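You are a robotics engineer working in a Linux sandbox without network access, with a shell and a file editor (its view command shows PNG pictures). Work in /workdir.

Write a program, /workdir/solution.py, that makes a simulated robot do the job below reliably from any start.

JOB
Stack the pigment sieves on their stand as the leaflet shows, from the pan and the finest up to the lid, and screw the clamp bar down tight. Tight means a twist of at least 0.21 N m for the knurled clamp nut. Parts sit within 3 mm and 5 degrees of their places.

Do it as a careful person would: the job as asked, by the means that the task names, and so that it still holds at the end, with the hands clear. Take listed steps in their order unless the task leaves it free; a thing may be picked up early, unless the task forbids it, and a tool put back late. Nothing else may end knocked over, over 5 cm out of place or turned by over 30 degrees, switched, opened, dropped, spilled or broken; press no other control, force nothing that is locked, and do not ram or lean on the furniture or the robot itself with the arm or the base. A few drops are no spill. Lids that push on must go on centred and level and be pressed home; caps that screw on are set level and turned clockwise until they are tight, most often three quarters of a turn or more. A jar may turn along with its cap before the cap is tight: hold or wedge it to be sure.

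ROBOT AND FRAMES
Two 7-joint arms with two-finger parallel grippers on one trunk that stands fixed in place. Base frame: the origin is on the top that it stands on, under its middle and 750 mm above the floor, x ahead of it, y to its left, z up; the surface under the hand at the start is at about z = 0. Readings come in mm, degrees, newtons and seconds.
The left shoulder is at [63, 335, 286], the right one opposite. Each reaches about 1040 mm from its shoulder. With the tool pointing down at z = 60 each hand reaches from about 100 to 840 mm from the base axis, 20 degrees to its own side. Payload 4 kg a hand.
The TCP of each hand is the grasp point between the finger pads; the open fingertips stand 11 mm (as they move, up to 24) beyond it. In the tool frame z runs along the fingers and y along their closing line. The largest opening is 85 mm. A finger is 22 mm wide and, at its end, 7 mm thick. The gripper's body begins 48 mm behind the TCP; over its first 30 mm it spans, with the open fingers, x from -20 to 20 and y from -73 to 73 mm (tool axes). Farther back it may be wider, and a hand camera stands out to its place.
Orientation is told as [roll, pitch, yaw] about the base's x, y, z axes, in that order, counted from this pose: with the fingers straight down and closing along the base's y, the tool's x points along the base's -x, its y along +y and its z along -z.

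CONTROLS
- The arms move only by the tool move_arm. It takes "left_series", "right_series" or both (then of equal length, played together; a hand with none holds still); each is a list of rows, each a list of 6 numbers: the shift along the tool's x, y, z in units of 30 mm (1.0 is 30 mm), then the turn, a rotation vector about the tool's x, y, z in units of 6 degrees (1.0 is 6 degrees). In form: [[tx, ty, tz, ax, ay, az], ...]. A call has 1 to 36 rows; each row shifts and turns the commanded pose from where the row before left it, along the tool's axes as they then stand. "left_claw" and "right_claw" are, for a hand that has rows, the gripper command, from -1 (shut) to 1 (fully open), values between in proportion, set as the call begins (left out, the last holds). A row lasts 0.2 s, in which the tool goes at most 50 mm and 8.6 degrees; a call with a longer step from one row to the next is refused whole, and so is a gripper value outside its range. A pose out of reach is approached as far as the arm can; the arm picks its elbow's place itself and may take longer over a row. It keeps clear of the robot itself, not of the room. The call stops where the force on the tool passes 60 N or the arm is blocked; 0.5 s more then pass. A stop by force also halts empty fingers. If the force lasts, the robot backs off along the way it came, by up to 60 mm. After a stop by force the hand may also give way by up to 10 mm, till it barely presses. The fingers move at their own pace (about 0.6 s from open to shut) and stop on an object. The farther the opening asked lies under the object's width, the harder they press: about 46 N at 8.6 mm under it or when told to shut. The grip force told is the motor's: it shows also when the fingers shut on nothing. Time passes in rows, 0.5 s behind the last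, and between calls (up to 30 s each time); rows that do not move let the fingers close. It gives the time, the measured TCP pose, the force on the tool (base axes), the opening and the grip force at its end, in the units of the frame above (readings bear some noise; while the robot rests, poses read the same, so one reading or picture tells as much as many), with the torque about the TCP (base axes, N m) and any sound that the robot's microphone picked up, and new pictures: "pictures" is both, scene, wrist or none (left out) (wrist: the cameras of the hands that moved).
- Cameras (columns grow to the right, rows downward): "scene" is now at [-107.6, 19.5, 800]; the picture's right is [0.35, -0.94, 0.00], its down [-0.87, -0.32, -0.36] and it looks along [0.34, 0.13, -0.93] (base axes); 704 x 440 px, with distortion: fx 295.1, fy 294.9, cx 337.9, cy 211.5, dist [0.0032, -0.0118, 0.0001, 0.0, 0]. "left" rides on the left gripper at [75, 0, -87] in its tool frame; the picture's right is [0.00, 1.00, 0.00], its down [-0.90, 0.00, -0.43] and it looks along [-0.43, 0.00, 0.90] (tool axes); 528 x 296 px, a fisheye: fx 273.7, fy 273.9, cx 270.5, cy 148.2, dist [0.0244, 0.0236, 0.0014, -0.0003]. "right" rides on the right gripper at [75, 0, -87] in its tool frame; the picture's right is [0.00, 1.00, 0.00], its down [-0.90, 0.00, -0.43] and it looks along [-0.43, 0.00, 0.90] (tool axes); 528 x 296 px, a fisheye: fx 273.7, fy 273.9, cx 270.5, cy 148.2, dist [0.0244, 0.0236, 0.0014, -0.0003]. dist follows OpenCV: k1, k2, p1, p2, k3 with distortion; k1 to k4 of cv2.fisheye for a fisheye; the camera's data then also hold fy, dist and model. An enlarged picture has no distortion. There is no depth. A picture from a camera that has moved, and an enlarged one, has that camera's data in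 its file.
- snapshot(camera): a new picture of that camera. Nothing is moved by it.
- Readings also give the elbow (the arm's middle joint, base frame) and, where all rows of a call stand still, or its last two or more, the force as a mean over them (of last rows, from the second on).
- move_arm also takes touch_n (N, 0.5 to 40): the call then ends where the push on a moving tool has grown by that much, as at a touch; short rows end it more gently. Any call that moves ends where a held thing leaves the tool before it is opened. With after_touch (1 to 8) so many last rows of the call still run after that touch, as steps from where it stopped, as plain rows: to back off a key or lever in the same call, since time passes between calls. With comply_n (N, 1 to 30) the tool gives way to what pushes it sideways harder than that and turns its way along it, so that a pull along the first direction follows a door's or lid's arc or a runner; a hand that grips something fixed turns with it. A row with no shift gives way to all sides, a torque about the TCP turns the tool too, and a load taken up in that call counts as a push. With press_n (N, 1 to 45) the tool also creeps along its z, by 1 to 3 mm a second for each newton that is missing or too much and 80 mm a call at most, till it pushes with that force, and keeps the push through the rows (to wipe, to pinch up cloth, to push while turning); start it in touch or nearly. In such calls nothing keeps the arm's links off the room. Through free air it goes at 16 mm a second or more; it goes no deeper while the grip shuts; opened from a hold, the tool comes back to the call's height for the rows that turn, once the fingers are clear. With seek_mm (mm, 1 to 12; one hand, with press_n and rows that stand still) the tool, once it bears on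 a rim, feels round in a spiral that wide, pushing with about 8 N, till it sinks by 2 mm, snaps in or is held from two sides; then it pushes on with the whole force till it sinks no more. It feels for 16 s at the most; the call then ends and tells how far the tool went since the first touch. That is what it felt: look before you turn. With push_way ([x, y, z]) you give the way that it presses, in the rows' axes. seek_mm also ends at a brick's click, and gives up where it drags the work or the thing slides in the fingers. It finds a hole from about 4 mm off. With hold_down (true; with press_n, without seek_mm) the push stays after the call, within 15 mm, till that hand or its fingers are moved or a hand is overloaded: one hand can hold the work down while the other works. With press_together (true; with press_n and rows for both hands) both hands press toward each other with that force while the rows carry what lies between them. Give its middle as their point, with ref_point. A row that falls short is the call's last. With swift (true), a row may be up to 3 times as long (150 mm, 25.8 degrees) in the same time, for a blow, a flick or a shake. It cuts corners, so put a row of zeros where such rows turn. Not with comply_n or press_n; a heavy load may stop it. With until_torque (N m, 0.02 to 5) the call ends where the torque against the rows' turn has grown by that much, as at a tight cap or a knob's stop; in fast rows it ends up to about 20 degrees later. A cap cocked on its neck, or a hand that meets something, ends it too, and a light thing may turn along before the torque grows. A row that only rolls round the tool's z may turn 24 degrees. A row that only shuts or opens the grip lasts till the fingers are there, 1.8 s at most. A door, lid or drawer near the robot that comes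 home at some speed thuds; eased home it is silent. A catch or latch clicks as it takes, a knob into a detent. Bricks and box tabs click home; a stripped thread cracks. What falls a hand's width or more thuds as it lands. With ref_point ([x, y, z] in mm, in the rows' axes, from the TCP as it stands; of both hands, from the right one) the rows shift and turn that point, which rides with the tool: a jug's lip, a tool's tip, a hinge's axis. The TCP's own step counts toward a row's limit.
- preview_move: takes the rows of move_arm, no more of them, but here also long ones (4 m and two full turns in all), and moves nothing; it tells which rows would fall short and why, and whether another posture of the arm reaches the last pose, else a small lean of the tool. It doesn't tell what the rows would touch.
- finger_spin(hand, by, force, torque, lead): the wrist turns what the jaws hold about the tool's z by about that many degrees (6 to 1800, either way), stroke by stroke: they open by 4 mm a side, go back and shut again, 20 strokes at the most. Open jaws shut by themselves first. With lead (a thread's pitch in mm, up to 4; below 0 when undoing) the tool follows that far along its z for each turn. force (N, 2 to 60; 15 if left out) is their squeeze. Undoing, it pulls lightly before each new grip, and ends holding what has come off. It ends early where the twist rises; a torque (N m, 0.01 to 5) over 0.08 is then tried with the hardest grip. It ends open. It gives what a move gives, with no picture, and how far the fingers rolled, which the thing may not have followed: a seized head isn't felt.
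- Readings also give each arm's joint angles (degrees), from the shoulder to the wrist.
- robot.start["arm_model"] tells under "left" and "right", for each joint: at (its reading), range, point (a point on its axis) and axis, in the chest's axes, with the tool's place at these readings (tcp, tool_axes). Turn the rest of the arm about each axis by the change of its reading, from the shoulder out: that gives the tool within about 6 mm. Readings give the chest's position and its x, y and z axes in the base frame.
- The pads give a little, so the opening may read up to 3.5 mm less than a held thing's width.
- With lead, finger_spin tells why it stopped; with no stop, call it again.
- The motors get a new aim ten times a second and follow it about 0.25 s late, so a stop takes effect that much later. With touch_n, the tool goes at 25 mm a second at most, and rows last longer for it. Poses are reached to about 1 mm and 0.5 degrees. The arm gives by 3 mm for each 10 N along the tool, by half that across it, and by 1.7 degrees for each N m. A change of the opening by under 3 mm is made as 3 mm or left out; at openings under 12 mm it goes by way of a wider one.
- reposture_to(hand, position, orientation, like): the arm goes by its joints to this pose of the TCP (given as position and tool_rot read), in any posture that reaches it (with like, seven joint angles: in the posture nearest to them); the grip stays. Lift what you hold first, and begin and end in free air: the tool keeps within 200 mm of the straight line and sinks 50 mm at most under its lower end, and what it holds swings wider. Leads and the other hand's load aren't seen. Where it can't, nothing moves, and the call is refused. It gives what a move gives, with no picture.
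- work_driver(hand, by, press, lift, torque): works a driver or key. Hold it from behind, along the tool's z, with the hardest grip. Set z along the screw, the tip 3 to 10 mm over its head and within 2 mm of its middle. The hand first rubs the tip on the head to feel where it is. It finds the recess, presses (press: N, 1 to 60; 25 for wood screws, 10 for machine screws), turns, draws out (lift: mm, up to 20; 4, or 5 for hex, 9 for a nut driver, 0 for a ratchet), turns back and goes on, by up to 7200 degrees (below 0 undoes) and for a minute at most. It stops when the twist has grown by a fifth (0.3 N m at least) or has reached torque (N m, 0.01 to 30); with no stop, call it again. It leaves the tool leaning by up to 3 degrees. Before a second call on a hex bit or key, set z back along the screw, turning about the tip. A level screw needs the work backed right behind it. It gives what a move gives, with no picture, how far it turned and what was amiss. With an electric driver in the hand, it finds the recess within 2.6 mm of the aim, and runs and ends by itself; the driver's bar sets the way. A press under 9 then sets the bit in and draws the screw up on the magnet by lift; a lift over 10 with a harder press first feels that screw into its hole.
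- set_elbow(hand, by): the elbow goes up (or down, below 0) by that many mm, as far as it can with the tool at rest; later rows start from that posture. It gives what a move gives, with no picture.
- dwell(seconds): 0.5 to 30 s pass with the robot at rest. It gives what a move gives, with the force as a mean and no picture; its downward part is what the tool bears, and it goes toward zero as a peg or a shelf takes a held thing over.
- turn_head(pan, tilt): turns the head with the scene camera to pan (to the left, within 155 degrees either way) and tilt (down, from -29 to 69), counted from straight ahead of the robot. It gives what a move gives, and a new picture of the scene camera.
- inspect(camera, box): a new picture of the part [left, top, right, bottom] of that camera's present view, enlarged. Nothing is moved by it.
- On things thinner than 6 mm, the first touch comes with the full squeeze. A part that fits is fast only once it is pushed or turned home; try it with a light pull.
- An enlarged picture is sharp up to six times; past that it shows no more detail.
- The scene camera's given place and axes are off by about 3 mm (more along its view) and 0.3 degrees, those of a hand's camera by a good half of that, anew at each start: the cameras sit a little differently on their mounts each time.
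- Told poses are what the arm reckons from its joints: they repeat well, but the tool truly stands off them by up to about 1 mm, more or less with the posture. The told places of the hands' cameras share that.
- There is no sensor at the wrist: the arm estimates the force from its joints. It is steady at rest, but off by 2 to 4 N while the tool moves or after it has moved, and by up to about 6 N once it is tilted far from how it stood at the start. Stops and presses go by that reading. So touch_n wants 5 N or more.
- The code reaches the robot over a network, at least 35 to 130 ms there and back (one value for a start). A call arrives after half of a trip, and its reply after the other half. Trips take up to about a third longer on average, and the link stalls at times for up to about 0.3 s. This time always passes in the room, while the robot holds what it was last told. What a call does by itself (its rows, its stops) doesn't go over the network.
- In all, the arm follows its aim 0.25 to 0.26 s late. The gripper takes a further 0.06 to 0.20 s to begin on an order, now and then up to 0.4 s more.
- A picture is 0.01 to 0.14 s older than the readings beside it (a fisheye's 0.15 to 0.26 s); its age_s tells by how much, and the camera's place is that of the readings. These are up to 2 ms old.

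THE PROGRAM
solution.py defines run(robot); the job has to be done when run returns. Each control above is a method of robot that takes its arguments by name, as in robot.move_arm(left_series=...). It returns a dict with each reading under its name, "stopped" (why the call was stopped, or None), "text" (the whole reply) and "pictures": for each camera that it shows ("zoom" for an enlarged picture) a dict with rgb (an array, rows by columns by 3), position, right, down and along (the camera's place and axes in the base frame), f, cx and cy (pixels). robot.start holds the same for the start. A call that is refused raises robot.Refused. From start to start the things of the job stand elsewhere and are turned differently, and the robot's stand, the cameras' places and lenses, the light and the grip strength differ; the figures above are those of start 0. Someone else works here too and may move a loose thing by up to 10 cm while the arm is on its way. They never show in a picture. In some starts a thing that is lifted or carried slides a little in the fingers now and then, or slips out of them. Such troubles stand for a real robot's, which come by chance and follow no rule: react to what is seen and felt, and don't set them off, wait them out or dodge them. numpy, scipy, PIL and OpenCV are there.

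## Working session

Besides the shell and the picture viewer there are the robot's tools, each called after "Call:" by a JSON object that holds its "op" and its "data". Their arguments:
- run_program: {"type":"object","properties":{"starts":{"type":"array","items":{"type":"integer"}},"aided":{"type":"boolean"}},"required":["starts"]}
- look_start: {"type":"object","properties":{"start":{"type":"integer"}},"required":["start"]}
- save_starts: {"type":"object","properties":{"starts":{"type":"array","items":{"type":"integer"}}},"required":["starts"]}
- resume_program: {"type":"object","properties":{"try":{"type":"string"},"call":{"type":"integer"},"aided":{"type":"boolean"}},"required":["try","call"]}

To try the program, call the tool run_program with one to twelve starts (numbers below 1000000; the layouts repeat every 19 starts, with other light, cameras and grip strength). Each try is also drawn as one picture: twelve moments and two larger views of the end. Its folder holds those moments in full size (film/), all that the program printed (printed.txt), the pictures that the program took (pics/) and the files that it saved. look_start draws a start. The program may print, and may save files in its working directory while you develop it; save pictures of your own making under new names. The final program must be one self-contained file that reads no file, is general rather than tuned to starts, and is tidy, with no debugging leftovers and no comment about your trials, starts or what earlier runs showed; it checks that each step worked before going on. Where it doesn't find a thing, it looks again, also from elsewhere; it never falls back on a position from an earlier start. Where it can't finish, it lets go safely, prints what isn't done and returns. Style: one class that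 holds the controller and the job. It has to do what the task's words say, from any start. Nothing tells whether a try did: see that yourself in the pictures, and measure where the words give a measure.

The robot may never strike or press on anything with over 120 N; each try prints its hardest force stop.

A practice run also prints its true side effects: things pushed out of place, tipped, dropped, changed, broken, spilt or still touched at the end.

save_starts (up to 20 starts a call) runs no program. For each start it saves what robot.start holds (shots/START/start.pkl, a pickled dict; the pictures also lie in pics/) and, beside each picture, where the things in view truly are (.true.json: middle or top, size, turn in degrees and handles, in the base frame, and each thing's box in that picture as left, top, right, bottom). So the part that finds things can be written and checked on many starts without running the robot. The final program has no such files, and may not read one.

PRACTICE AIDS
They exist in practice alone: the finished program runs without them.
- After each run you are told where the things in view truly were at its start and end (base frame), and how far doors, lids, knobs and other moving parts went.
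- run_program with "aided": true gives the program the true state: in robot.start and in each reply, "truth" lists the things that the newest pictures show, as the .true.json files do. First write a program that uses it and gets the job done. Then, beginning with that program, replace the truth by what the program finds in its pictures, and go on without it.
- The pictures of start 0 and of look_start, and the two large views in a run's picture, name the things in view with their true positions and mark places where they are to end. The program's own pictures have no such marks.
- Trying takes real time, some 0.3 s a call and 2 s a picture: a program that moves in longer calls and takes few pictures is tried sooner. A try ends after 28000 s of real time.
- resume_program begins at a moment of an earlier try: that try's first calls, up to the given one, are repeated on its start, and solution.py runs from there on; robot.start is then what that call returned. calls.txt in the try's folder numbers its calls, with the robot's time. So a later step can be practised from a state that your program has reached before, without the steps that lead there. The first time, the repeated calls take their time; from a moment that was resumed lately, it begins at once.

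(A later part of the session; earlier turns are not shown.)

```bash
cd /workdir; sed -n 420,819p src/d_robot.py
```

```text
        places = apply(self.board, [(x, y, 20) for x in (-130, 130, -380, 380) for y in (-120, 120)])
        for area in (NEAR, FAR):
            yield self.survey(area)
            for place in places:
                yield self.look_down(part, place)
            part.may_be_toppled, part.false_finds = True, []
            for other in self.parts:
                other.pose = other.pose if other.seated else None

    def hunt(self, part):
        """Goes on with the search for a lost part from where it left off, and then begins it anew."""
        for looks in (part.looks, self.looks_for(part)):
            part.looks = looks
            if any(part.pose is not None for _ in looks):
                return
        raise RuntimeError(f"the {part.name} was not found")

    def sight(self, part, reach):
        """Takes a close look at a loose part near where it is thought to be."""
        view = self.look_at(part, [part.pose], reach + 6)
        poses = [part.pose]
        if part.shape is BAR:
            poses = [pose @ turn(y=pitch, z=yaw) for pose in poses + [rolled_over(part)] * part.may_be_toppled
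                     for pitch in (0, -8, 8) for yaw in (0, -5, 5)]
        else:
            poses += [part.pose @ pose for pose in leanings(10)]
            if reach > 10:
                lowest = apply(part.pose, creases(part.shape, 6.0)[:, :3])[:, 2].min()
                poses += resting_poses(part.shape, (*part.pose[:2, 3], lowest), part.may_be_toppled)
        fit = fit_part(view, part, poses, reach, LOOSE_SLACK, [*self.fixtures(), self.fingers()], 6)
        if fit.score > CLEARLY_SEEN:
            part.pose = self.rested(part, fit.pose, view)
        return fit.score > CLEARLY_SEEN

    # ---- picking up and setting down

    def hands_for(self, part):
        """The hands that can bring a part over the posts to its place; any other can only pass it on."""
        over = self.stand @ shift(part.seat[0, 3], 0, OVER_POSTS) @ DOWN
        able = [hand for hand in SIDES if in_reach(self.shoulders[hand], over, 5)]
        return [hand for hand in able if hand != part.failed_hand] or able or list(SIDES)

    def grasp_options(self, part, hands):
        """The conceivable grasps of a part with their costs; those along its axis are the cheapest."""
        overturned, tool, able = tilt_of(part.pose) > 125, self.tool(), self.hands_for(part)
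        end = part.pose @ DOWN if overturned else part.pose
        if part.shape is BAR:
            end = shift(z=15) @ rolled_over(part) if on_edge(part) else end
            ends = [(45 * (aside != 0) + 0.2 * abs(aside), end @ turn(z=yaw) @ shift(x=aside))
                    for yaw in (0, 180) for aside in (0, -25, 25, -45, 45, -62, 62)]
        else:
            present = heading((inverse(end) @ tool)[:, 1]) - 90
            yaws = [present, *(heading(end[2, :2]) + np.arange(0, 360, 15))]
            ends = [(0, end @ turn(z=yaw)) for yaw in yaws]
        for pitch in PITCHES:
            if overturned:
                awkward = 3 * abs(abs(pitch) - 55)
            else:
                awkward = 40 * (pitch != 0) + 0.6 * abs(pitch)
            for cost, end in ends:
                pose = grasp_pose(part, end, pitch)
                if tilt_of(pose @ DOWN) < 57 and (abs(pitch) <= 55 or tilt_of(end) > 55):
                    staying = 15 * part.misses * in_line(tool, pose)
                    for hand in hands:
                        yield (cost + awkward + self.strain(hand, pose) + 30 * abs(pose[2, 1])
                               + 120 * (hand not in able) - staying * (hand == self.hand), hand, pose)

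    def grasps(self, part, hands):
        """The ways to grip a part, the best first; where room is short, a narrow or shallow grip."""
        def retreats(pose):
            return [pose @ shift(z=-back) for back in (0, 25, 60, HOVER)] + [shift(z=LIFT) @ pose]

        part.width, depth = part.grips[int(tilt_of(part.pose) > 125)]
        for spare, part.depth in ((16, depth), (8, depth), (7, 0.6 * depth)):
            part.opening = part.width + spare
            choices = self.ranked(self.grasp_options(part, hands), part.opening, retreats, self.obstacles())
            if choices:
                break
        return choices

    def gripping(self, part):
        return part.width - 5 < self.gap() < part.width + 3

    def pick(self, part):
        """One go at picking a part up. It leaves the part in hand, or else better known, or lost."""
        expected = part.pose
        choices = self.grasps(part, SIDES)
        part.misses += 1
        if not choices or part.misses > 8:
            self.refused = []
            if part.misses > 8 or not self.look_down(part, expected[:3, 3]):
                part.pose, part.misses = None, 0
                part.false_finds.append(expected)
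            return
        if self.go_to_best(choices, lambda pose: pose @ shift(z=-HOVER), part.opening) is None:
            return
        if not self.sight(part, 22):
            self.grip(85)
            part.false_finds.append(expected)
            self.look_around(part, expected[:3, 3])
            return
        part.seated = sits_on(part, part.pose, self.stand @ part.seat)
        for back in (part.depth + 20, 0):
            choices = self.grasps(part, [self.hand])
            if part.seated or not choices:
                return
            grasp = choices[0][1]
            if not in_line(self.tool(), grasp):
                return
            if back and not (self.move(grasp @ shift(z=-back), 28.0, part.opening) and self.sight(part, 6)):
                return
        self.move(grasp @ shift(z=-part.depth - 10), 20.0, part.opening)
        self.feel(grasp, 7.0)
        if on_edge(part):
            self.lay_flat(part)
            return
        if (inverse(self.tool()) @ grasp)[2, 3] < 4:
            self.grip(0)
        if not self.gripping(part):
            self.refused.append((self.hand, grasp))
            self.grip(part.opening)
            self.move(grasp @ shift(z=-HOVER))
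            return
        self.load = SimpleNamespace(part=part, held=inverse(self.tool()) @ part.pose, trusted=False)
        part.pose, part.looks, part.false_finds, part.misses, self.refused = None, (), [], 0, []
        self.move(shift(z=LIFT) @ self.tool(), 20.0)
        self.check_hold()

    def lay_flat(self, bar):
        """Tips the bar onto its face with the open fingers, which are either side of its upper edge."""
        start, others = self.tool(), self.fixtures() + self.loose_bodies(bar)
        points = skin(finger_shape(bar.opening) + WRIST_SHAPE)
        end = max((start @ shift(y=side * (bar.opening / 2 + 10)) for side in (-1, 1)),
                  key=lambda pose: clearances(points, [pose], others).min())
        self.feel(end, 10.0)
        self.move(self.tool() @ shift(z=-HOVER))
        bar.pose = shift(*(0.5 * (end - start)[:3, 3])) @ rolled_over(bar)

    def check_hold(self, view=None):
        """Measures how the part lies in the fingers now, and tells whether it is still there."""
        part, held, tool = self.load.part, self.load.held, self.tool()
        if not self.gripping(part):
            self.load, part.may_be_toppled, part.fell_at = None, True, np.array([*tool[:2, 3], 20])
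            self.grip(part.width + 16)
            return False
        view = view or self.look_at(part, [tool @ held], 14)
        pivot = shift(z=tip_of(part.width) - part.depth / 2)
        centred = shift(held[0, 3], 0, held[2, 3]) @ turn(y=pitch_in(held)) @ DOWN
        for swings, slides, reach in (((0, -6, 6), (0,), 5), (range(-60, 61, 8), (0, 5), 14)):
            poses = [tool @ pivot @ shift(z=slid) @ turn(y=swing) @ inverse(pivot) @ centred
                     for swing in swings for slid in slides]
            fit = fit_part(view, part, poses, reach, (6, 2, 4, 0.7, 8, 0.7), [self.fingers()], 3)
            if fit.score > CLEARLY_SEEN:
                break
        self.load.trusted = fit.score > GLIMPSED
        if self.load.trusted:
            self.load.held = inverse(tool) @ fit.pose
        return True

    def held_square(self):
        """Whether the part lies straight and deep enough in the fingers to be put in its place."""
        part, held = self.load.part, self.load.held
        depth = tip_of(part.width) - apply(held, (0, 0, part.height / 2))[2]
        return (self.load.trusted and abs(pitch_in(held)) < 7 and 4 < depth < part.depth + 4
                and abs(held[0, 3]) < (20 if part.shape is BAR else 8))

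    def lowest_point(self, tool):
        """How low the held part reaches in this tool pose, or the fingers with a little to spare."""
        part = self.load.part
        return min(apply(tool @ self.load.held, skin(part.shape))[:, 2].min(),
                   apply(tool, skin(finger_shape(part.width)))[:, 2].min() - 2)

    def resting_places(self):
        """Tool poses that set the held part on free spots of the board, as upright as can be."""
        part, held = self.load.part, self.load.held
        pitch = pitch_in(held)
        points = skin(part.shape)
        others = self.fixtures() + self.loose_bodies()
        spots = apply(self.board, [(x, y, 11) for x in range(-300, 301, 40) for y in range(-100, 101, 40)])
        able = self.hands_for(part)
        users = {self.hand} if self.hand in able else {self.hand, *able}
        spots = [(0.02 * max(0.0, 90 - min(distance_to(body, spot + (0, 0, 20)) for body in others)) ** 2, spot)
                 for spot in spots
                 if all(in_reach(self.shoulders[hand], shift(*spot) @ shift(z=60) @ DOWN, 45) for hand in users)]
        options = []
        for lean in {float(np.clip(pitch, -most, most)) for most in (40, 50, 60)}:
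            upset = abs(pitch - lean) * (2.0 if part.shape is LID else 0.7) + 30 * (abs(pitch - lean) > 52)
            for yaw in range(0, 360, 20):
                turned = turn(z=yaw) @ DOWN @ turn(y=-lean)
                rest = turned @ held
                lowest = self.lowest_point(turned)
                for crowding, spot in spots:
                    pose = shift(*(spot - (*rest[:2, 3], lowest))) @ turned
                    options.append((upset + crowding + self.strain(self.hand, pose)
                                    + 0.04 * np.linalg.norm((pose - self.tool())[:2, 3]), self.hand, pose))

        def fits(pose):
            on_board = np.abs(apply(inverse(self.board) @ pose @ held, points)[:, :2]) < (345, 135)
            return on_board.all() and clearances(points, [pose @ held], others).min() > 12

        return self.ranked(options, part.width + 12, lambda pose: [pose, shift(z=LIFT) @ pose, pose @ shift(z=-70)],
                           self.obstacles(), 8.0, fits)

    def set_down(self):
        """Sets the held part down on the board, to take it up afresh."""
        part, choices = self.load.part, self.resting_places()
        if not choices:
            raise RuntimeError(f"there is no room to set the {part.name} down")
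        pose = self.go_to_best(choices, lambda pose: shift(z=LIFT) @ pose)
        if not self.check_hold() or pose is None:
            return
        drop = self.lowest_point(self.tool()) - 11
        self.move(shift(z=10 - drop) @ self.tool(), 20.0)
        self.feel(shift(z=-16) @ self.tool(), 6.0)
        rest = self.tool() @ self.load.held
        self.release(part.width + 16, 70)
        upright = aligned(part, rest, moved_to(levelled(rest), (*rest[:2, 3], 11 + part.height / 2)))
        part.pose = rest if tilt_of(rest) > 55 and part.shape is not LID else upright
        part.may_be_toppled |= bool(tilt_of(rest) > 20)

    def release(self, opening, back):
        self.grip(opening)
        self.load = None
        self.move(self.tool() @ shift(z=-back), 20.0)

    # ---- putting parts in their places

    def measure_seat(self, part, view, screens):
        """A part's place as this view shows the stack or the posts, or None if they are not there."""
        seat = self.stand @ part.seat
        if part.shape is NUT:
            fit = refine(view, (STAND + PLATE, self.stand), STUD_SLACK,
                         [*screens, (stacked(self.parts), self.stand)])
        else:
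            fit = refine(view, self.column(), STACK_SLACK, screens)
        trust = 0.5 if part.shape in (BAR, NUT) else 1.0
        offset = (fit.pose @ part.seat - seat)[:2, 3]
        if fit.score > 0.3 and (part.stand_checked or np.hypot(*offset) < 3.5):
            return shift(*(trust * offset)) @ seat
        return seat if part.stand_checked else None

    def insert(self, part):
        """One go at putting the held part in its place; after each miss it is lifted and nudged."""
        seat = self.stand @ part.seat
        yaws = (0, 180) if part.shape is BAR else np.arange(0, 360, 4)
        poses = [seat @ turn(z=yaw) @ inverse(self.load.held) for yaw in yaws]
        choices = self.ranked([(self.strain(self.hand, pose), self.hand, pose) for pose in poses],
                              part.width + 10, lambda pose: [shift(z=z) @ pose for z in (0, 20, 40, 60)],
                              self.obstacles())
        above = shift(z=part.entry + 14)
        if self.go_to_best(choices, lambda pose: above @ pose) is None:
            bumped = self.state["stopped"]
            if self.check_hold() and not choices:
                self.load.trusted, part.failed_hand = False, self.hand
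            if bumped and not part.stand_checked and self.load:
                self.find_stand_again(part)
            return
        for nudge in NUDGES if part.stand_checked else NUDGES[:1]:
            view = self.look_at(part, [self.tool() @ self.load.held, self.stand @ part.seat], 30)
            if not self.check_hold(view) or not self.held_square():
                return
            seat = self.measure_seat(part, view, self.hand_bodies())
            if seat is None:
                break
            goal = shift(*nudge) @ aligned(part, self.tool() @ self.load.held, seat) @ inverse(self.load.held)
            if self.lower_onto(part, goal):
                self.release(part.width + 10, part.depth + 22)
                self.check_seat(part)
                return
            if not self.back_off(part, above @ goal):
                return
        if part.stand_checked:
            self.load.trusted = False
            below = [other for other in self.parts if other.seated][-1:]
            for other in below:
                other.seated = other.shape is NUT
        self.find_stand_again(part)

    def lower_onto(self, part, goal):
        """Lowers the held part till it bears, and tells whether that was at the goal's height."""
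        for _ in range(3):
            self.move(shift(z=part.entry + 3) @ goal, 10.0)
            if not self.gripping(part):
                return False
            if np.linalg.norm((self.tool() - goal)[:2, 3]) < 0.35:
                break
        self.feel(shift(z=-8) @ goal, 8.0 if part.shape is BAR else 12.0)
        return self.gripping(part) and -4.5 < (self.tool() - goal)[2, 3] < 2.5

    def back_off(self, part, goal):
        """Lifts a part that has missed its place, levelling it first so that it cannot jam."""
        if not self.check_hold():
            return False
        pose = self.tool() @ self.load.held
        rise = part.shape[0].a * np.sin(np.radians(tilt_of(pose)))
        self.move(shift(z=pose[2, 3] + rise) @ levelled(pose) @ inverse(self.load.held), 2.0)
        return self.move(goal, 10.0)

    def check_seat(self, part):
        """Looks whether a part that was let go on the stand sits in its place."""
        seat = self.stand @ part.seat
        view = self.look_at(part, [seat], 30)
        poses = [shift(z=z) @ seat @ lean for z in (0, 5) for lean in leanings(*[8] * (part.shape is not BAR))]
        fit = fit_part(view, part, poses, 5, (3, 3, 3, 5, 5, 2), [self.fingers(), self.column()], 5)
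        seen = self.measure_seat(part, view, [self.fingers(), (part.shape, fit.pose)])
        if fit.score < GLIMPSED:
            part.may_be_toppled = True
            return
        part.pose = fit.pose
        part.seated = sits_on(part, fit.pose, seat if seen is None else seen)

    def holds_twist(self, nut):
        """Twists the nut between the open fingers three times, and tells whether it stood firm each time."""
        self.grip(0)
        for _ in range(3):
            self.send([[0, 0, 0, 0, 0, 1 / 6]] * 16, until_torque=PROVEN_TWIST)
            if not self.gripping(nut) or "torque" not in (self.state["stopped"] or ""):
                return False
        return True

    def screw_down(self, nut):
        """One go at running a nut down its stud, and at tightening it once it is down."""
        stud = self.stand @ shift(nut.seat[0, 3], 0, 203)
        strayed = np.hypot(*(nut.pose - stud)[:2, 3]) > 2
        home = moved_to(stud, (*nut.pose[:2, 3], stud[2, 3])) if strayed else stud
        height = np.clip((nut.pose - home)[2, 3], 0, 8)
        opening = nut.width + 10
        grasp = grasp_pose(nut, shift(*home[:3, 3]) @ shift(z=height) @ turn(z=lean_and_yaw(self.tool())[1]), 0)
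        if not (self.move(shift(z=nut.depth + 6) @ grasp, 20.0, opening) and self.move(grasp, 10.0)):
            self.park(self.hand)
            nut.seated = False
            return
        self.state = self.robot.finger_spin(hand=self.hand, by=1080, force=20, torque=0.3, lead=1.25)
        tight = bool(self.state["stopped"]) and self.holds_twist(nut)
        self.grip(opening)
        self.send([[0, 0, -(nut.depth + 22) / 60, 0, 0, 0]] * 2)
        self.unroll()
        view = self.look_at(nut, [home], 30)
        fit = fit_part(view, nut, [shift(z=z) @ home for z in (0, 3, 6)], 3, (2, 2, 3, 1, 1, 1), [self.fingers()])
        if fit.score < GLIMPSED:
            nut.pose, nut.seated, nut.may_be_toppled = None, False, True
            return
        nut.pose = fit.pose
        if tight and (fit.pose - home)[2, 3] < 2.0:
            nut.seat, nut.needs_turning = inverse(self.stand) @ stud, False

    # ---- the job

    def undone(self):
        return [part for part in self.parts if not part.seated or part.needs_turning]

    def step(self, part):
        """Does whatever comes next for this part."""
        if self.load and self.load.part is part and self.hand in self.hands_for(part) and self.held_square():
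            self.insert(part)
        elif self.load:
            self.set_down()
        elif part.seated:
            self.screw_down(part)
        elif part.pose is None:
            self.hunt(part)
        else:
            self.pick(part)

    def work(self):
        self.take_bearings()
        while self.undone():
            part = self.undone()[0]
            part.steps += 1
            if part.steps > 45:
                raise RuntimeError(f"the {part.name} would not go into its place")
            if self.knocks >= MOST_KNOCKS:
                raise RuntimeError("the arms keep meeting something")
            self.step(part)

    def let_go(self):
        """Sets down whatever is still held, on a free spot or else right where the hand is."""
        for _ in range(3):
            if self.load and self.knocks < MOST_KNOCKS and self.resting_places():
                self.set_down()
        if self.load:
            self.feel(moved_to(self.tool(), (*self.tool()[:2, 3], 20)), 6.0)
            self.release(self.load.part.width + 16, 70)

    def withdraw(self):
        for hand in sorted(SIDES, key=lambda hand: hand != self.hand):
            self.park(hand)

    def run(self):
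        for stage in (self.work, self.let_go, self.withdraw):
            try:
                stage()
            except Exception as trouble:
                print(f"Stopped: {trouble}.")
        left = ", ".join(part.name for part in self.undone())
        print(f"Not done: {left}." if left else "The sieves are stacked and both clamp nuts are tight.")


def run(robot):
    SieveStacker(robot).run()
```

```bash
cd /workdir; cat src/b_geom.py
```

```text
# ---------------------------------------------------------------------------------- geometry


def shift(x=0.0, y=0.0, z=0.0):
    pose = np.eye(4)
    pose[:3, 3] = x, y, z
    return pose


def turn(x=0.0, y=0.0, z=0.0):
    """The turn by this rotation vector."""
    pose = np.eye(4)
    pose[:3, :3] = Rotation.from_rotvec([x, y, z], degrees=True).as_matrix()
    return pose


def inverse(pose):
    return np.linalg.inv(pose)


def apply(pose, points):
    return np.asarray(points, float) @ pose[:3, :3].T + pose[:3, 3]


def moved_to(pose, position):
    return shift(*(position - pose[:3, 3])) @ pose


def rotation_vector(pose):
    return Rotation.from_matrix(pose[:3, :3]).as_rotvec(degrees=True)


def tilt_of(pose):
    """The angle between a pose's z and the z of the frame that it is given in."""
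    return np.degrees(np.arccos(np.clip(pose[2, 2], -1, 1)))


def heading(vector):
    return np.degrees(np.arctan2(vector[1], vector[0]))


def levelled(pose):
    return shift(*pose[:2, 3]) @ turn(z=heading(pose[:, 0]))


def wrapped(angle):
    return (angle + 180) % 360 - 180


def hidden(points, eye, body, margin):
    """Which points the body, grown by the margin, hides from the eye."""
    shape, pose = body
    back = inverse(pose)
    origin = apply(back, eye)
    rays = apply(back, points) - origin
    rays[np.abs(rays) < 1e-6] = 1e-6
    hit = np.zeros(len(points), bool)
    for solid in shape:
        centre = np.array([solid.x, solid.y, (solid.low + solid.high) / 2]) - origin
        half = np.array([solid.a, solid.a if solid.round else solid.b,
                         (solid.high - solid.low) / 2]) + margin
        middle, spread = centre / rays, half / np.abs(rays)
        enter = np.maximum((middle - spread).max(1), 0)
        leave = np.minimum((middle + spread).min(1), 1)
        through = enter < leave
        if solid.round:
            flat = rays[:, :2]
            nearest = np.clip(flat @ centre[:2] / (flat ** 2).sum(1), enter, leave)
            radii = np.linalg.norm(np.stack([nearest, enter, leave])[..., None] * flat - centre[:2],
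                                   axis=2)
            through &= (radii[0] < solid.a + margin) & (radii.max(0) > solid.b - margin * (solid.b > 0))
        hit |= through
    return hit


def segment(start, end, step):
    """Points along a straight edge, each with the edge's direction."""
    start, way = np.array(start, float), np.subtract(end, start)
    length = np.linalg.norm(way)
    count = int(round(length / step))
    shares = (np.arange(count)[:, None] + 0.5) / max(count, 1)
    return np.hstack([start + shares * way, np.tile(way / max(length, 1e-9), (count, 1))])


@lru_cache(maxsize=None)
def creases(shape, step):
    """Points along the rims and edges of a shape, each with the edge's direction."""
    edges = []
    for solid in shape:
        centre = np.array([solid.x, solid.y, 0, 0, 0, 0])
        for z in (solid.low, solid.high):
            if solid.round:
                for radius in filter(None, (solid.a, solid.b)):
                    angles = np.linspace(0, 2 * np.pi, max(12, int(6.3 * radius / step)), False)
                    cos, sin = np.cos(angles), np.sin(angles)
                    edges.append(centre + np.c_[radius * cos, radius * sin, z + 0 * cos,
                                                -sin, cos, 0 * cos])
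            else:
                corners = [(solid.a, solid.b), (-solid.a, solid.b), (-solid.a, -solid.b),
                           (solid.a, -solid.b)]
                for this, other in zip(corners, corners[1:] + corners[:1]):
                    edges.append(centre + segment((*this, z), (*other, z), step))
                    edges.append(centre + segment((*this, solid.low), (*this, z), step))
    return np.vstack(edges)


def outline(body, eye, step):
    """Points and directions of the edges and contours that a body shows to the eye."""
    shape, pose = body
    local_eye = apply(inverse(pose), eye)
    edges = [creases(shape, step)]
    for solid in shape:
        toward = local_eye[:2] - (solid.x, solid.y)
        distance = np.linalg.norm(toward)
        if solid.round and distance > solid.a:
            for side in (-1, 1):
                angle = np.arctan2(toward[1], toward[0]) + side * np.arccos(solid.a / distance)
                spot = solid.x + solid.a * np.cos(angle), solid.y + solid.a * np.sin(angle)
                pace = step / np.sin(np.arctan2(distance, abs(local_eye[2] - solid.high)))
                edges.append(segment((*spot, solid.low), (*spot, solid.high), pace))
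    edges = np.vstack(edges)
    points = apply(pose, edges[:, :3])
    shown = ~hidden(points, eye, body, -0.1)
    return points[shown], edges[shown, 3:] @ pose[:3, :3].T


def distance_to(body, points):
    """How far the nearest point is from a body's filled solids; below 0 where it is inside."""
    shape, pose = body
    local = apply(inverse(pose), points)
    nearest = np.inf
    for solid in shape:
        x, y = np.abs(local[..., 0] - solid.x), np.abs(local[..., 1] - solid.y)
        across = np.hypot(x, y) - solid.a if solid.round else np.maximum(x - solid.a, y - solid.b)
        along = np.maximum(solid.low - local[..., 2], local[..., 2] - solid.high)
        apart = np.where((across > 0) & (along > 0), np.hypot(across, along), np.maximum(across, along))
        nearest = min(nearest, apart.min())
    return nearest


@lru_cache(maxsize=None)
def skin(shape):
    """Points all over the faces of a shape, close enough that no post slips between them."""
    points = []
    for solid in shape:
        levels = np.linspace(solid.low, solid.high, 2 + int((solid.high - solid.low) / 12))
        half_y = solid.a if solid.round else solid.b
        x, y = (grid.ravel() for grid in np.meshgrid(np.linspace(-1, 1, 2 + int(solid.a / 5)),
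                                                     np.linspace(-1, 1, 2 + int(half_y / 5))))
        ring = np.maximum(np.abs(x), np.abs(y))
        squeeze = ring / (np.hypot(x, y) + 1e-9) if solid.round else 1
        flat = np.c_[solid.x + solid.a * x * squeeze, solid.y + half_y * y * squeeze]
        for z in levels:
            layer = flat if z in (solid.low, solid.high) else flat[ring > 0.999]
            points.append(np.c_[layer, np.full(len(layer), z)])
    return np.vstack(points)


def clearances(points, poses, obstacles):
    """For each obstacle, how near these points come to it as they ride through the poses."""
    swept = np.vstack([apply(pose, points) for pose in poses])
    return np.array([distance_to(body, swept) for body in obstacles])


def stacked(parts):
    """Those of the parts that are in their places, as one shape in the stand's frame."""
    return tuple(solid._replace(low=solid.low + part.seat[2, 3], high=solid.high + part.seat[2, 3],
                                x=solid.x + part.seat[0, 3])
                 for part in parts if part.seated for solid in part.shape)


def overlap(body, other):
    return min(distance_to(body, other[1][:3, 3]), distance_to(other, body[1][:3, 3])) < 6


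# ------------------------------------------------------------------------------- tool poses

DOWN = turn(y=180)
WRIST = (0, 0, -309.5)


def lean_and_yaw(pose):
    """A tool pose's turn, as a turn about the vertical and then a lean (a rotation vector)."""
    axis = np.cross((0, 0, 1), -pose[:3, 2])
    lean = axis / (np.linalg.norm(axis) + 1e-12) * tilt_of(pose @ DOWN)
    return lean, heading((turn(*-lean) @ pose @ DOWN)[:, 0])


def bearing(shoulder, pose):
    return heading(apply(pose, WRIST) - shoulder)


def twist_of(shoulder, pose):
    """How far the wrist is rolled from its middle, where the camera points away from the shoulder."""
    return wrapped(lean_and_yaw(pose)[1] - 180 - bearing(shoulder, pose))


def in_reach(shoulder, pose, spare=0.0):
    return 264 + spare < np.linalg.norm(apply(pose, WRIST) - shoulder) < 724 - spare


def between(shoulder, start, goal, shares):
    """Tool poses on the straight way to the goal, rolling the way that the wrist allows."""
    (lean, yaw), goal_lean = lean_and_yaw(start), lean_and_yaw(goal)[0]
    roll = (twist_of(shoulder, goal) - twist_of(shoulder, start)
            + wrapped(bearing(shoulder, goal) - bearing(shoulder, start)))
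    return [shift(*(start + share * (goal - start))[:3, 3]) @ turn(*(lean + share * (goal_lean - lean)))
            @ turn(z=yaw + share * roll) @ DOWN for share in shares]


def way(shoulder, start, goal, stride, swing=7.5):
    """The poses from start to goal, no more than a stride and a swing apart."""
    nudged = between(shoulder, start, goal, [0.01])[0]
    angle = 100 * np.linalg.norm(rotation_vector(inverse(start) @ nudged))
    count = int(max(np.linalg.norm((goal - start)[:3, 3]) / stride, angle / swing)) + 1
    return between(shoulder, start, goal, np.linspace(0, 1, count + 1))


def rows_through(poses):
    steps = [inverse(here) @ there for here, there in zip(poses, poses[1:])]
    return [np.r_[step[:3, 3] / 30, rotation_vector(step) / 6].tolist() for step in steps]


def grasp_pose(part, end, pitch):
    """The tool's pose as it grips a part from its end, pitched about the line between the fingers.

    The pads take the part nearer to their lower corner the more they are pitched. A part that lies
    on its side is gripped a little under its axis.
    """
    sin, cos = np.abs([np.sin(np.radians(pitch)), np.cos(np.radians(pitch))])
    pitched = DOWN @ turn(y=-pitch)
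    if tilt_of(end) > 55:
        corner = 7 * np.clip(-(end @ pitched)[2, 0] / 0.6, -1, 1)
        depth, beyond = part.depth / 2, part.depth / 2 * cos + 5 * sin
    else:
        corner = 8 * np.clip(pitch / 40, -1, 1)
        depth, beyond = part.depth - (11 - abs(corner)) * sin, 0
    return end @ shift(z=part.height / 2 - depth) @ pitched @ shift(-corner, 0, beyond - tip_of(part.width))


def in_line(tool, grasp):
    """Whether the tool comes to the grasp by going along its own axis, give or take a little."""
    error = inverse(tool) @ grasp
    return np.hypot(*error[:2, 3]) < 25 and np.trace(error[:3, :3]) > 1 + 2 * np.cos(np.radians(12))


def pitch_in(held):
    """How far a held part is turned from upright, about the line between the fingers."""
    return np.degrees(np.arctan2(-held[0, 2], -held[2, 2]))


def aligned(part, pose, seat):
    """The part's pose on the seat that takes the least turning from this pose."""
    yaw = lean_and_yaw(inverse(seat) @ pose @ DOWN)[1]
    return seat @ turn(z=180 * round(yaw / 180) if part.shape is BAR else yaw)


def on_edge(part):
    """Whether this is the bar, standing on its narrow side."""
    return part.shape is BAR and tilt_of(part.pose) > 55


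def rolled_over(bar):
    """The bar's pose on its face where it is on its narrow side, and the other way round."""
    rolled = min((bar.pose @ turn(x=roll) for roll in (-90, 90)), key=tilt_of)
    return shift(z=-6 if on_edge(bar) else 6) @ rolled


def ruled_out(part, pose):
    """Whether a closer look has already shown that the part does not lie like this."""
    return any(np.hypot(*(pose - false)[:2, 3]) < 20
               and (part.shape is not BAR or abs(pose[:3, 0] @ false[:3, 0]) > 0.99)
               for false in part.false_finds)


def sits_on(part, pose, seat):
    """Whether a part is in its place; a nut may be anywhere along its stud."""
    error = inverse(seat) @ pose
    aside, low, high, tilt = {NUT: (7, -10, 3, 12), BAR: (2.8, -2.4, 2.4, 6)}.get(part.shape, (2.8, -2.4, 2.4, 4))
    askew = part.shape is BAR and abs(error[1, 0]) > 0.05
    return np.hypot(*error[:2, 3]) < aside and low < error[2, 3] < high and tilt_of(error) < tilt and not askew
```

```bash
cd /workdir; cat src/c_vision.py; cat dev/trace.py
```

```text
# ------------------------------------------------------------------------------------ vision


def camera_pose(picture):
    pose = shift(*picture["position"])
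    axes = np.column_stack([picture["right"], picture["down"], picture["along"]])
    pose[:3, :3] = Rotation.from_matrix(axes).as_matrix()
    return pose


def make_view(picture, correction=np.eye(4), grey=128.0):
    """An enlarged picture with its camera, whose pose is corrected and whose grey is known."""
    pose = camera_pose(picture) @ correction
    return SimpleNamespace(rgb=np.asarray(picture["rgb"], np.float32), pose=pose, eye=pose[:3, 3],
                           back=inverse(pose), f=picture["f"], grey=grey, fields={}, heeded=1.0,
                           middle=np.array([picture["cx"], picture["cy"]]))


def project(view, points):
    local = apply(view.back, points)
    return view.middle + view.f * local[..., :2] / np.maximum(local[..., 2:], 1)


def lift(view, pixels, height):
    """Where the rays through these pixels meet a level plane."""
    rays = np.c_[(pixels - view.middle) / view.f, np.ones(len(pixels))] @ view.pose[:3, :3].T
    return view.eye + rays * (height - view.eye[2]) / np.minimum(rays[:, 2:], -1e-3)


def pixels_per_mm(view, point):
    return view.f / max(apply(view.back, point)[2], 1)


def in_picture(view, pixels):
    return np.all((pixels > 2) & (pixels < np.array(view.rgb.shape[1::-1]) - 3), axis=-1)


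def edge_field(view, blur):
    """Each pixel's edge as a complex number: its contrast squared, at twice its angle."""
    blur = max(1.0, round(2 * blur) / 2)
    if blur not in view.fields:
        tones = cv2.GaussianBlur(np.log(view.rgb + 20), (0, 0), blur)
        down, right = np.gradient(tones, axis=(0, 1))
        field = ((right + 1j * down) ** 2).mean(2) * blur ** 2 * view.heeded
        field[[0, -1]] = field[:, [0, -1]] = 0
        view.fields[blur] = field / (np.abs(field) + 0.012 ** 2), field
    return view.fields[blur]


def image_edges(view, body, step, screens):
    """The edge points of a body that no screen hides, their pixels and their normals there.

    Where several edges fall together in the picture, only one of them counts.
    """
    points, ways = outline(body, view.eye, step)
    for screen in screens:
        shown = ~hidden(points, view.eye, screen, 0.5)
        points, ways = points[shown], ways[shown]
    pixels = project(view, points)
    cells = np.rint(pixels / (0.6 * step * pixels_per_mm(view, body[1][:3, 3]))) @ (1, 1j)
    single = np.unique(cells, return_index=True)[1]
    points, ways, pixels = points[single], ways[single], pixels[single]
    along = project(view, points + 0.1 * ways) - pixels
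    normals = along[:, ::-1] * (1, -1) / (np.linalg.norm(along, axis=1, keepdims=True) + 1e-9)
    return points, pixels, normals


def disregard(view, body):
    """Blanks a body's edges in a view, so that they cannot pass for those of another thing."""
    view.heeded, view.fields = np.ones(view.rgb.shape[:2], np.float32), {}
    for pixel in image_edges(view, body, 2.0, ())[1]:
        cv2.circle(view.heeded, (round(pixel[0]), round(pixel[1])), 4, 0.0, cv2.FILLED)


def slide(view, body, reach, pace, screens):
    """Slides a body level by up to the reach, to where its edges agree best with the picture."""
    pose = body[1]
    scale = pixels_per_mm(view, pose[:3, 3])
    pace = max(pace, 1.2 / scale)
    field = edge_field(view, 0.7 * pace * scale)[0]
    points, pixels, normals = image_edges(view, body, 3 * pace, screens)
    steps = pace * np.arange(-(reach // pace), reach // pace + 1)
    moves = np.stack(np.meshgrid(steps, steps), -1).reshape(-1, 2)
    rates = np.stack([project(view, points + axis) - pixels for axis in np.eye(3)[:2]])
    columns, rows = (np.clip(pixels[:, k] + 0.5 + moves @ rates[..., k], 0, size - 1).astype(int)
                     for k, size in enumerate(field.shape[::-1]))
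    expected = ((normals[:, 0] - 1j * normals[:, 1]) ** 2).astype(np.complex64)
    scores = (field[rows, columns] @ expected).real / max(len(pixels), 20)
    best = np.argmax(scores)
    return Fit(scores[best], shift(*moves[best]) @ pose)


def edge_offsets(view, pixels, normals, window, blur):
    """How far along each normal the picture has an edge, and how sure that is."""
    soft, field = edge_field(view, blur)
    steps = np.linspace(-2.5, 2.5, 31) * window
    spots = (pixels[:, None] + steps[:, None] * normals[:, None]).T[::-1]
    expected = (normals[:, 0] - 1j * normals[:, 1]) ** 2
    profile = (map_coordinates(field, spots, order=1) * expected).real.T
    strength = (map_coordinates(soft, spots, order=1) * expected).real.T[:, 1:-1]
    before, here, after = profile[:, :-2], profile[:, 1:-1], profile[:, 2:]
    peak = (here > before) & (here >= after) & (strength > 0)
    bend = np.minimum(before - 2 * here + after, -1e-12)
    places = steps[1:-1] + np.clip(0.5 * (before - after) / bend, -1, 1) * (steps[1] - steps[0])
    weights = peak * strength ** 2 * np.exp(-0.5 * (places / window) ** 2)
    return (weights * places).sum(1) / (weights.sum(1) + 1e-9), weights.max(1)


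def refine(view, body, slack, screens=(), windows=(1.5, 0.8, 0.4)):
    """Fits a body's pose to the edges in a picture.

    The slack tells how far the pose may be off along and about the body's own axes, the windows
    how far from its edges the picture is searched, round by round.
    """
    shape, pose = body
    axes = np.kron(np.eye(2), pose[:3, :3])
    stiffness = inverse(axes @ np.diag(np.square(slack)) @ axes.T)
    scale = pixels_per_mm(view, pose[:3, 3])
    travelled, sure = np.zeros(6), np.zeros(1)
    for window in np.repeat(windows, 3):
        window = max(window * scale, 1.0)
        points, pixels, normals = image_edges(view, (shape, pose), 2.0, screens)
        shown = in_picture(view, pixels)
        if shown.sum() < 20:
            return Fit(0.0, pose)
        points, pixels, normals = points[shown], pixels[shown], normals[shown]
        offsets, sure = edge_offsets(view, pixels, normals, window, window / 3)
        pull = np.stack([((project(view, points + axis) - pixels) * normals).sum(1)
                         for axis in np.eye(3)], 1)
        jacobian = np.c_[pull, np.radians(np.cross(points - pose[:3, 3], pull))]
        weighted = jacobian.T * sure / (1.5 * window) ** 2
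        step = np.linalg.solve(weighted @ jacobian + stiffness,
                               weighted @ offsets - stiffness @ travelled)
        travelled += step
        pose = moved_to(turn(*step[3:]) @ pose, pose[:3, 3] + step[:3])
    return Fit(sure.mean(), pose)


def evidence(view, body, screens):
    """How much of the picture's edges a body explains, less its edges that the picture lacks."""
    scale = pixels_per_mm(view, body[1][:3, 3])
    window = max(0.4 * scale, 1.0)
    _, pixels, normals = image_edges(view, body, 1.0, screens)
    shown = in_picture(view, pixels)
    offsets, sure = edge_offsets(view, pixels[shown], normals[shown], window, window / 3)
    order = np.argsort(-sure)
    cells = np.rint((pixels[shown] + offsets[:, None] * normals[shown]) / (1.5 * scale))
    return (sure[order][np.unique(cells[order], axis=0, return_index=True)[1]] - 0.3).sum()


def search(view, shape, poses, reach, slack, screens=(), pace=1.5, tries=4, variants=lambda pose: ()):
    """The fit of a shape that has the most evidence.

    It is begun from the first pose, from the most promising of the others that stand upright, lie
    and are overturned, and at last from the variants of the best so far.
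    """
    def best_of(starts, *fits):
        windows = pace * np.array([1, 0.55, 0.3])
        fits += tuple(refine(view, (shape, pose), slack, screens, windows)
                      for score, pose in starts if score > 0.35)
        return max(fits, key=lambda fit: evidence(view, (shape, fit.pose), screens),
                   default=Fit(0.0, first.pose))

    first, *others = (slide(view, (shape, pose), reach, pace, screens) for pose in poses)
    others.sort(key=lambda fit: -fit.score)
    sides = ([fit for fit in others if tilt_of(fit.pose) // 61 == side] for side in range(3))
    best = best_of([first] + [fit for fits in sides for fit in fits[:tries]])
    return best_of([slide(view, (shape, pose), 6 * pace, pace / 2, screens)
                    for pose in variants(best.pose)], best)


def busy_spots(view, centre):
    """Places on the table where edges of all directions crowd together, as they do on a part."""
    scale = pixels_per_mm(view, centre)
    field = edge_field(view, scale)[0]
    total, real, imaginary = (cv2.GaussianBlur(layer, (0, 0), 14 * scale)
                              for layer in (np.abs(field), field.real, field.imag))
    busy = total - np.hypot(real, imaginary)
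    peaks = (busy == maximum_filter(busy, 3 + int(22 * scale))) & (busy > 0.08)
    return lift(view, np.argwhere(peaks)[:, ::-1], 20.0)


def colours_at(view, points):
    pixels = project(view, points)
    columns, rows = np.rint(pixels[in_picture(view, pixels)]).astype(int).T
    return view.rgb[rows, columns]


def level_patch(centre, radius):
    steps = np.linspace(-radius, radius, 41)
    return centre + np.stack(np.meshgrid(steps, steps, [0.0]), -1).reshape(-1, 3)


def board_grey(view, board):
    """The board's colour in this picture, which tells the camera's cast."""
    return np.median(colours_at(view, apply(board, level_patch((0, 0, 11), 130))), axis=0)


def tint_share(view, points, tint):
    """The share of these points at which the picture shows the tint; glare counts for little."""
    colours = colours_at(view, points)
    if not len(colours):
        return 0.0
    hue, saturation, _ = cv2.cvtColor(np.float32([colours / view.grey]), cv2.COLOR_RGB2HSV)[0].T
    tinted = (np.abs(wrapped(hue - tint[0])) <= tint[1]) & (saturation >= tint[2]) & (saturation <= tint[3])
    glare = np.sum(~tinted & (colours.max(1) > 225))
    return (tinted.sum() + 0.05 * glare) / (len(colours) - 0.9 * glare)


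def fit_part(view, part, poses, reach, slack, screens, tries=4):
    """The best fit of a part, marked down where it is mostly hidden or the picture lacks its tint."""
    def look_alikes(pose):
        widest = max(part.shape, key=lambda solid: solid.a)
        upended = pose @ shift(z=widest.low + widest.high) @ DOWN
        return [upended, levelled(pose), levelled(upended)] * (part.may_be_toppled and part.shape is not BAR)

    score, pose = search(view, part.shape, poses, reach, slack, screens, tries=tries, variants=look_alikes)
    patch = level_patch(pose[:3, 3], 1.6 * part.shape[0].a)
    patch = patch[hidden(2 * patch - view.eye, view.eye, (part.shape[:1], pose), -0.6)]
    shown = in_picture(view, project(view, patch))
    for screen in screens:
        shown &= ~hidden(patch, view.eye, screen, 0.5)
    return Fit(score * min(1.0, shown.sum() / max(0.4 * len(patch), 1))
               * min(1.0, tint_share(view, patch[shown], part.tint) / 0.6), pose)


def leanings(*tilts):
    """The upright pose and, for each of these tilts, poses that lean so in all directions."""
    poses = [np.eye(4)]
    for tilt in tilts:
        count = max(1, int(round(24 * np.sin(np.radians(tilt)) ** 0.8)))
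        poses += [turn(z=360 * k / count) @ turn(x=tilt) for k in range(count)]
    return poses


def resting_poses(shape, spot, toppled):
    """The ways in which a part may lie at a busy spot; a bar has one of its holes there."""
    if shape is BAR:
        turns = [turn(z=angle) @ shift(x=POST_X) @ turn(x=roll)
                 for angle in range(0, 360, 5) for roll in (0, *[90] * toppled)]
    elif shape is NUT:
        turns = leanings(22, 45, 90, *[135, 160, 180] * toppled)
    else:
        turns = leanings(12, 24, *[40, 65, 90, 140, 160, 180] * toppled)
    corners = creases(shape, 6.0)[:, :3]
    return [shift(*spot[:2], spot[2] - apply(pose, corners)[:, 2].min()) @ pose for pose in turns]


def calibrate(sightings):
    """A hand camera's mounting error and the stand's pose, from the stand as seen in turned views.

    A sighting is the camera's given pose and the stand's pose as fitted with it.
    """
    marks = np.array([(x, 0, z) for x in (-POST_X, POST_X) for z in (30, 200)])
    first = sightings[0][1]

    def unpack(values):
        return (shift(*values[:3]) @ turn(*values[3:6]),
                shift(*(first[:2, 3] + values[6:8])) @ turn(z=heading(first[:, 0]) + values[8]))

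    def misfit(values):
        correction, stand = unpack(values)
        errors = [apply(camera @ correction @ inverse(camera) @ seen, marks) - apply(stand, marks)
                  for camera, seen in sightings]
        return np.r_[np.ravel(errors), values[:3] / 5, values[3:6] / 0.3]

    solution = least_squares(misfit, np.zeros(9))
    return unpack(solution.x)
"""dev-only tracing: wraps the controller, writes trace.txt, overlays and a pickle of every view"""
import time,pickle,os,traceback,cv2,numpy as np
np.set_printoptions(precision=1,suppress=True,linewidth=250)
def install(G):
    C=G['SieveStacker'];out=open('trace.txt','w');depth=[0];J=[None];os.makedirs('fit',exist_ok=True);n=[0];views=[]
    def log(*a): print('%6.1f'%(J[0].state['time'] if J[0] else 0),' '*depth[0],*a,file=out,flush=True)
    G['_log']=log
    def P(T): return f"{T[:3,3]} tilt {G['tilt_of'](T):.1f}"
    def TL(j):
        T=j.tool();return f"{j.hand[0]} {T[:3,3]} lean {G['tilt_of'](T@G['DOWN']):.0f} tw {G['twist_of'](j.shoulders[j.hand],T):.0f} gap {j.gap()} J {np.round(j.state[j.hand+'_joint angles']).astype(int).tolist()}"
    def short(v):
        if isinstance(v,np.ndarray): return P(v) if v.shape==(4,4) else str(v) if v.size<7 else '..'
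        if hasattr(v,'name'): return v.name
        return str(v)[:30] if isinstance(v,(str,int,float,bool,np.bool_,type(None))) else '..'
    def wrap(name,enter=True,post=None):
        if not hasattr(C,name): return
        f=getattr(C,name)
        def g(self,*a,**k):
            J[0]=self;t0=time.process_time()
            if enter: log('>',name,*map(short,a))
            depth[0]+=1
            try: r=f(self,*a,**k)
            finally: depth[0]-=1
            if post:
                s=post(self,r,*a)
                if s: log(name,s,'(%.1fs)'%(time.process_time()-t0))
            return r
        setattr(C,name,g)
    def held(j): h=j.load.held;return f"held {h[:3,3]} pitch {G['pitch_in'](h):.1f} meas {j.load.trusted}"
    for m in ('pick','insert','hunt','set_down','screw_down','let_go','lay_flat'): wrap(m)
    step=C.step;last=[None]
    def step2(self,part):
        J[0]=self
        if part is not last[0]: last[0]=part;log('> place',part.name)
        return step(self,part)
    C.step=step2
    wrap('park',False,lambda j,r,h:None if abs(j.joints()[2])<40 else f'wound up {j.joints()}')
    wrap('twist',False,lambda j,r:'%.2f'%r)
    wrap('find_fixtures',False,lambda j,r:f"{j.stand[:2,3]} {j.board[:2,3]} {j.leaflet[:2,3]}")
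    wrap('find_stand_again');wrap('gauge_stand',False,lambda j,r,h:f"{h} {j.cameras[h].correction[:3,3]} {j.stand[:2,3]}")
    wrap('identify',False,lambda j,r,v,ps,*a:'; '.join(f"{p.name[:6]} {None if p.pose is None else p.pose[:3,3].round().astype(int).tolist()+[round(G['tilt_of'](p.pose))]}" for p in ps))
    wrap('travel',False,lambda j,r,g,*a:TL(j) if r else f'FAILED to {g[:3,3]} '+TL(j))
    wrap('route',False,lambda j,r,*a:None if r else 'none')
    wrap('send',False,lambda j,r,*a:None if r else f"stopped: {j.state['stopped']} F {j.state[j.hand+'_wrist_force']}")
    wrap('move',False,lambda j,r,g,*a:None if r else f'short of {g[:3,3]} '+TL(j))
    wrap('feel',False,lambda j,r,g,*a:f"left {(G['inverse'](j.tool())@g)[:3,3]} "+TL(j))
    wrap('check_hold',False,lambda j,r,*a:held(j) if r else 'DROPPED')
    wrap('measure_seat',False,lambda j,r,p,*a:'None' if r is None else f"{(r-j.stand@p.seat)[:2,3]}")
    wrap('check_seat',False,lambda j,r,p:f"{p.seated} "+(P(G['inverse'](j.stand@p.seat)@p.pose) if p.pose is not None else 'lost'))
    def tf(name):
        f=G[name]
        def g(view,*a,**k):
            r=f(view,*a,**k)
            import inspect as I
            caller=I.stack(0)[1].function
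            if caller in ('identify','search','<genexpr>','fit_part'): return r
            shape=a[0].shape if name=='fit_part' else a[0] if name=='search' else a[0][0]
            if not hasattr(view,'im'):
                n[0]+=1;view.n=n[0];view.im=np.ascontiguousarray(view.rgb[:,:,::-1].astype(np.uint8));view.k=0
            screens=a[4] if name=='fit_part' else a[2] if name=='refine' and len(a)>2 else ()
            for u in G['image_edges'](view,(shape,r.pose),3.0,screens)[1]:
                if abs(u).max()<5000: cv2.circle(view.im,(int(u[0]*16),int(u[1]*16)),16,[(255,0,255),(255,255,0),(0,255,255)][view.k%3],-1,cv2.LINE_AA,4)
            cv2.putText(view.im,f'{caller} {r.score:.2f}',(4,40+20*view.k),0,.6,(255,255,255),2);view.k+=1
            cv2.imwrite(f'fit/{view.n:03d}.jpg',view.im)
            log(f'fit#{view.n} {caller} {r.score:.2f} {P(r.pose)}');return r
        G[name]=g
    for m in ('fit_part','search','refine'): tf(m)
    look=C.look
    def look2(self,cam,pts):
        v=look(self,cam,pts)
        views.append(dict(t=self.state['time'],cam=cam,rgb=cv2.imencode('.png',v.rgb.astype(np.uint8))[1],pose=v.pose,f=v.f,middle=v.middle,grey=v.grey,n=n[0]+1,tool=self.tool(cam) if cam!='scene' else None,gap=self.gap(),
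             stand=self.stand,board=self.board,leaflet=self.leaflet,held=None if not self.load else self.load.held,seated=[p.name for p in self.parts if p.seated]));return v
    C.look=look2
    class Spy:
        def __init__(s,r): s.r=r
        def __getattr__(s,k):
            f=getattr(s.r,k)
            if k not in('finger_spin','preview_move','move_arm','reposture_to'): return f
            def g(**kw):
                if k=='reposture_to': log('DEV reposture');log('from',J[0].joints())
                r=f(**kw)
                if k=='reposture_to': log('to',r[J[0].hand+'_joint angles'],r[J[0].hand+'_position'])
                ex=[l for l in r['text'].split('\n') if not l.startswith(('left_','right_','chest','head','time','left joints allow','right joints allow'))]
                if k=='preview_move': ex=[x[:150] for x in ex]
                if k=='finger_spin' or (k=='preview_move' and 'every row is in reach' not in r['text']) or (k=='move_arm' and ex and not r['stopped']): log(k,r.get('stopped'),ex)
                return r
            return g
    def run(robot,go=None):
        t0=time.time();j=C(Spy(robot));J[0]=j
        import json
        cfg=json.load(open('/workdir/dev/cfg.json')) if os.path.exists('/workdir/dev/cfg.json') else {}
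        if cfg.get('hook'): exec(open('/workdir/dev/'+cfg['hook']).read(),dict(G,j=j,log=log,cfg=cfg,robot=robot))
        work=j.work
        def work2():
            try: work()
            except RuntimeError: raise
            except Exception: log(traceback.format_exc());raise
        j.work=work2;log(os.getcwd())
        try: go(j) if go else j.run()
        except Exception: log(traceback.format_exc());raise
        finally:
            log('real %.0f s cpu %.0f s'%(time.time()-t0,time.process_time()));pickle.dump(views,open('views.pkl','wb'))
    return run
```

```bash
cd /workdir; ls runs | tail -40; grep -l "short of \[ *510" runs/*/trace.txt runs/*/*/trace.txt 2>/dev/null | head -30; echo; grep -c "DEV reposture" runs/0[23]*/trace.txt runs/0[23]*/*/trace.txt 2>/dev/null | grep -v ":0" | head -30; cat dev/drop.py; cat dev/brief.py
```

```text
028_start246
029_start247
029_start248
029_start249
029_start250
029_start251
029_start252
029_start253
029_start254
029_start255
029_start256
029_start257
029_start258
030_start145
030_start219
030_start224
030_start226
030_start249
030_start250
030_start252
030_start253
030_start256
030_start43
030_start48
030_start49
031_start252
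031_start259
031_start260
031_start261
031_start262
031_start263
031_start264
031_start265
031_start268
031_start271
031_start276
031_start277
032_start19
032_start23
032_start56
runs/021_start26/trace.txt
runs/022_start55/trace.txt
runs/024_start127/trace.txt
runs/024_start144/trace.txt
runs/024_start55/trace.txt
runs/032_start19/trace.txt
runs/032_start23/trace.txt
runs/032_start56/trace.txt

runs/020_start19/trace.txt:2
runs/020_start40/trace.txt:1
runs/020_start47/trace.txt:1
runs/020_start56/trace.txt:1
runs/021_start20/trace.txt:6
runs/021_start23/trace.txt:2
runs/021_start26/trace.txt:4
runs/022_start127/trace.txt:1
runs/022_start132/trace.txt:1
runs/022_start19/trace.txt:1
runs/022_start47/trace.txt:1
runs/022_start55/trace.txt:1
runs/024_start127/trace.txt:1
runs/024_start137/trace.txt:3
runs/024_start138/trace.txt:1
runs/024_start144/trace.txt:2
runs/024_start145/trace.txt:1
runs/025_start127/trace.txt:1
runs/025_start138/trace.txt:1
runs/025_start144/trace.txt:2
runs/025_start145/trace.txt:1
runs/027_start209/trace.txt:1
runs/027_start214/trace.txt:2
runs/027_start223/trace.txt:1
runs/027_start224/trace.txt:1
runs/027_start225/trace.txt:2
runs/028_start232/trace.txt:2
runs/028_start239/trace.txt:1
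runs/028_start241/trace.txt:1
runs/028_start246/trace.txt:1
# dev hook: lets parts fall at random moments of the carry; nuts are not run down
import random
rng=random.Random(cfg.get('seed',0)+int(abs(robot.start['left_position'][0])*10+abs(robot.start['right_position'][1])*1000))
for p in j.parts:
    p.needs_turning=False
    p.drop_at=rng.randint(2,26) if rng.random()<cfg.get('p',0.7) else None
_send=j.send
def send(rows,gap=None,**o):
    p=j.load and j.load.part
    if p and p.drop_at is not None and not o and gap is None:
        if p.drop_at>=len(rows): p.drop_at-=len(rows)
        else:
            k=p.drop_at;p.drop_at=None
            if k: _send(rows[:k])
            log('DEV drop z%.0f'%(j.tool()@j.load.held)[2,3]);log('drop at',(j.tool()@j.load.held)[:3,3])
            _send((rows[k:]+[[0.]*6]*2)[:2],p.width+14);_send([[0.]*6]*2);_send([[0.]*6],0)
            return False
    return _send(rows,gap,**o)
j.send=send
"""short digest of traced runs"""
import sys,re,os
for d in sys.argv[1:]:
    L=open(d+'/trace.txt').read().split('\n');out=[];cur=None
    for l in L:
        s=l[7:].strip()
        if s.startswith('> place'): out.append('| '+s[8:].replace('clamp ','').split()[0]+':')
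        elif s.startswith('> pick'): out.append('p')
        elif s.startswith('> insert'): out.append('I')
        elif s.startswith('> lay_flat'): out.append('FLAT')
        elif s.startswith('> hunt'): out.append('HUNT')
        elif s.startswith('> find_stand_again'): out.append('STAND')
        elif s.startswith('> set_down'): out.append('DOWN')
        elif 'DROPPED' in s: out.append('DROP@%s'%l[:6].strip())
        elif s.startswith('feel'): out.append('f%.0f'%float(re.findall(r'-?[\d.]+',s)[2]))
        elif 'FAILED' in s: out.append('noway')
        elif s.startswith('move short'): out.append('short')
        elif s.startswith('send stopped') and 'as was asked' not in s: out.append('t' if 'torque grew' in s else '' if 'left the tool' in s else 'STOP(%s)'%s[44:90])
        elif s.startswith('check_seat') and 'True' not in s: out.append('UNSEATED')
        elif s.startswith('finger_spin'): out.append('s'+re.search(r'rolled: (-?\d+)',s).group(1)+('T' if 'torque asked' in s else '' if 'None' in s else '?'))
        elif s.startswith('twist'): out.append('t'+s.split()[1])
        elif s.startswith('DEV'): out.append(s)
        elif s.startswith('real'): out.append('|| '+l[:6].strip()+' '+s)
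        elif 'Traceback' in s: out.append('CRASH')
        elif re.search(r'sound|thud|click|crack',s): out.append('SND')
    print(os.path.basename(d),' '.join(out),'|',open(d+'/printed.txt').read().strip()[-150:].replace('\n',' '))
```

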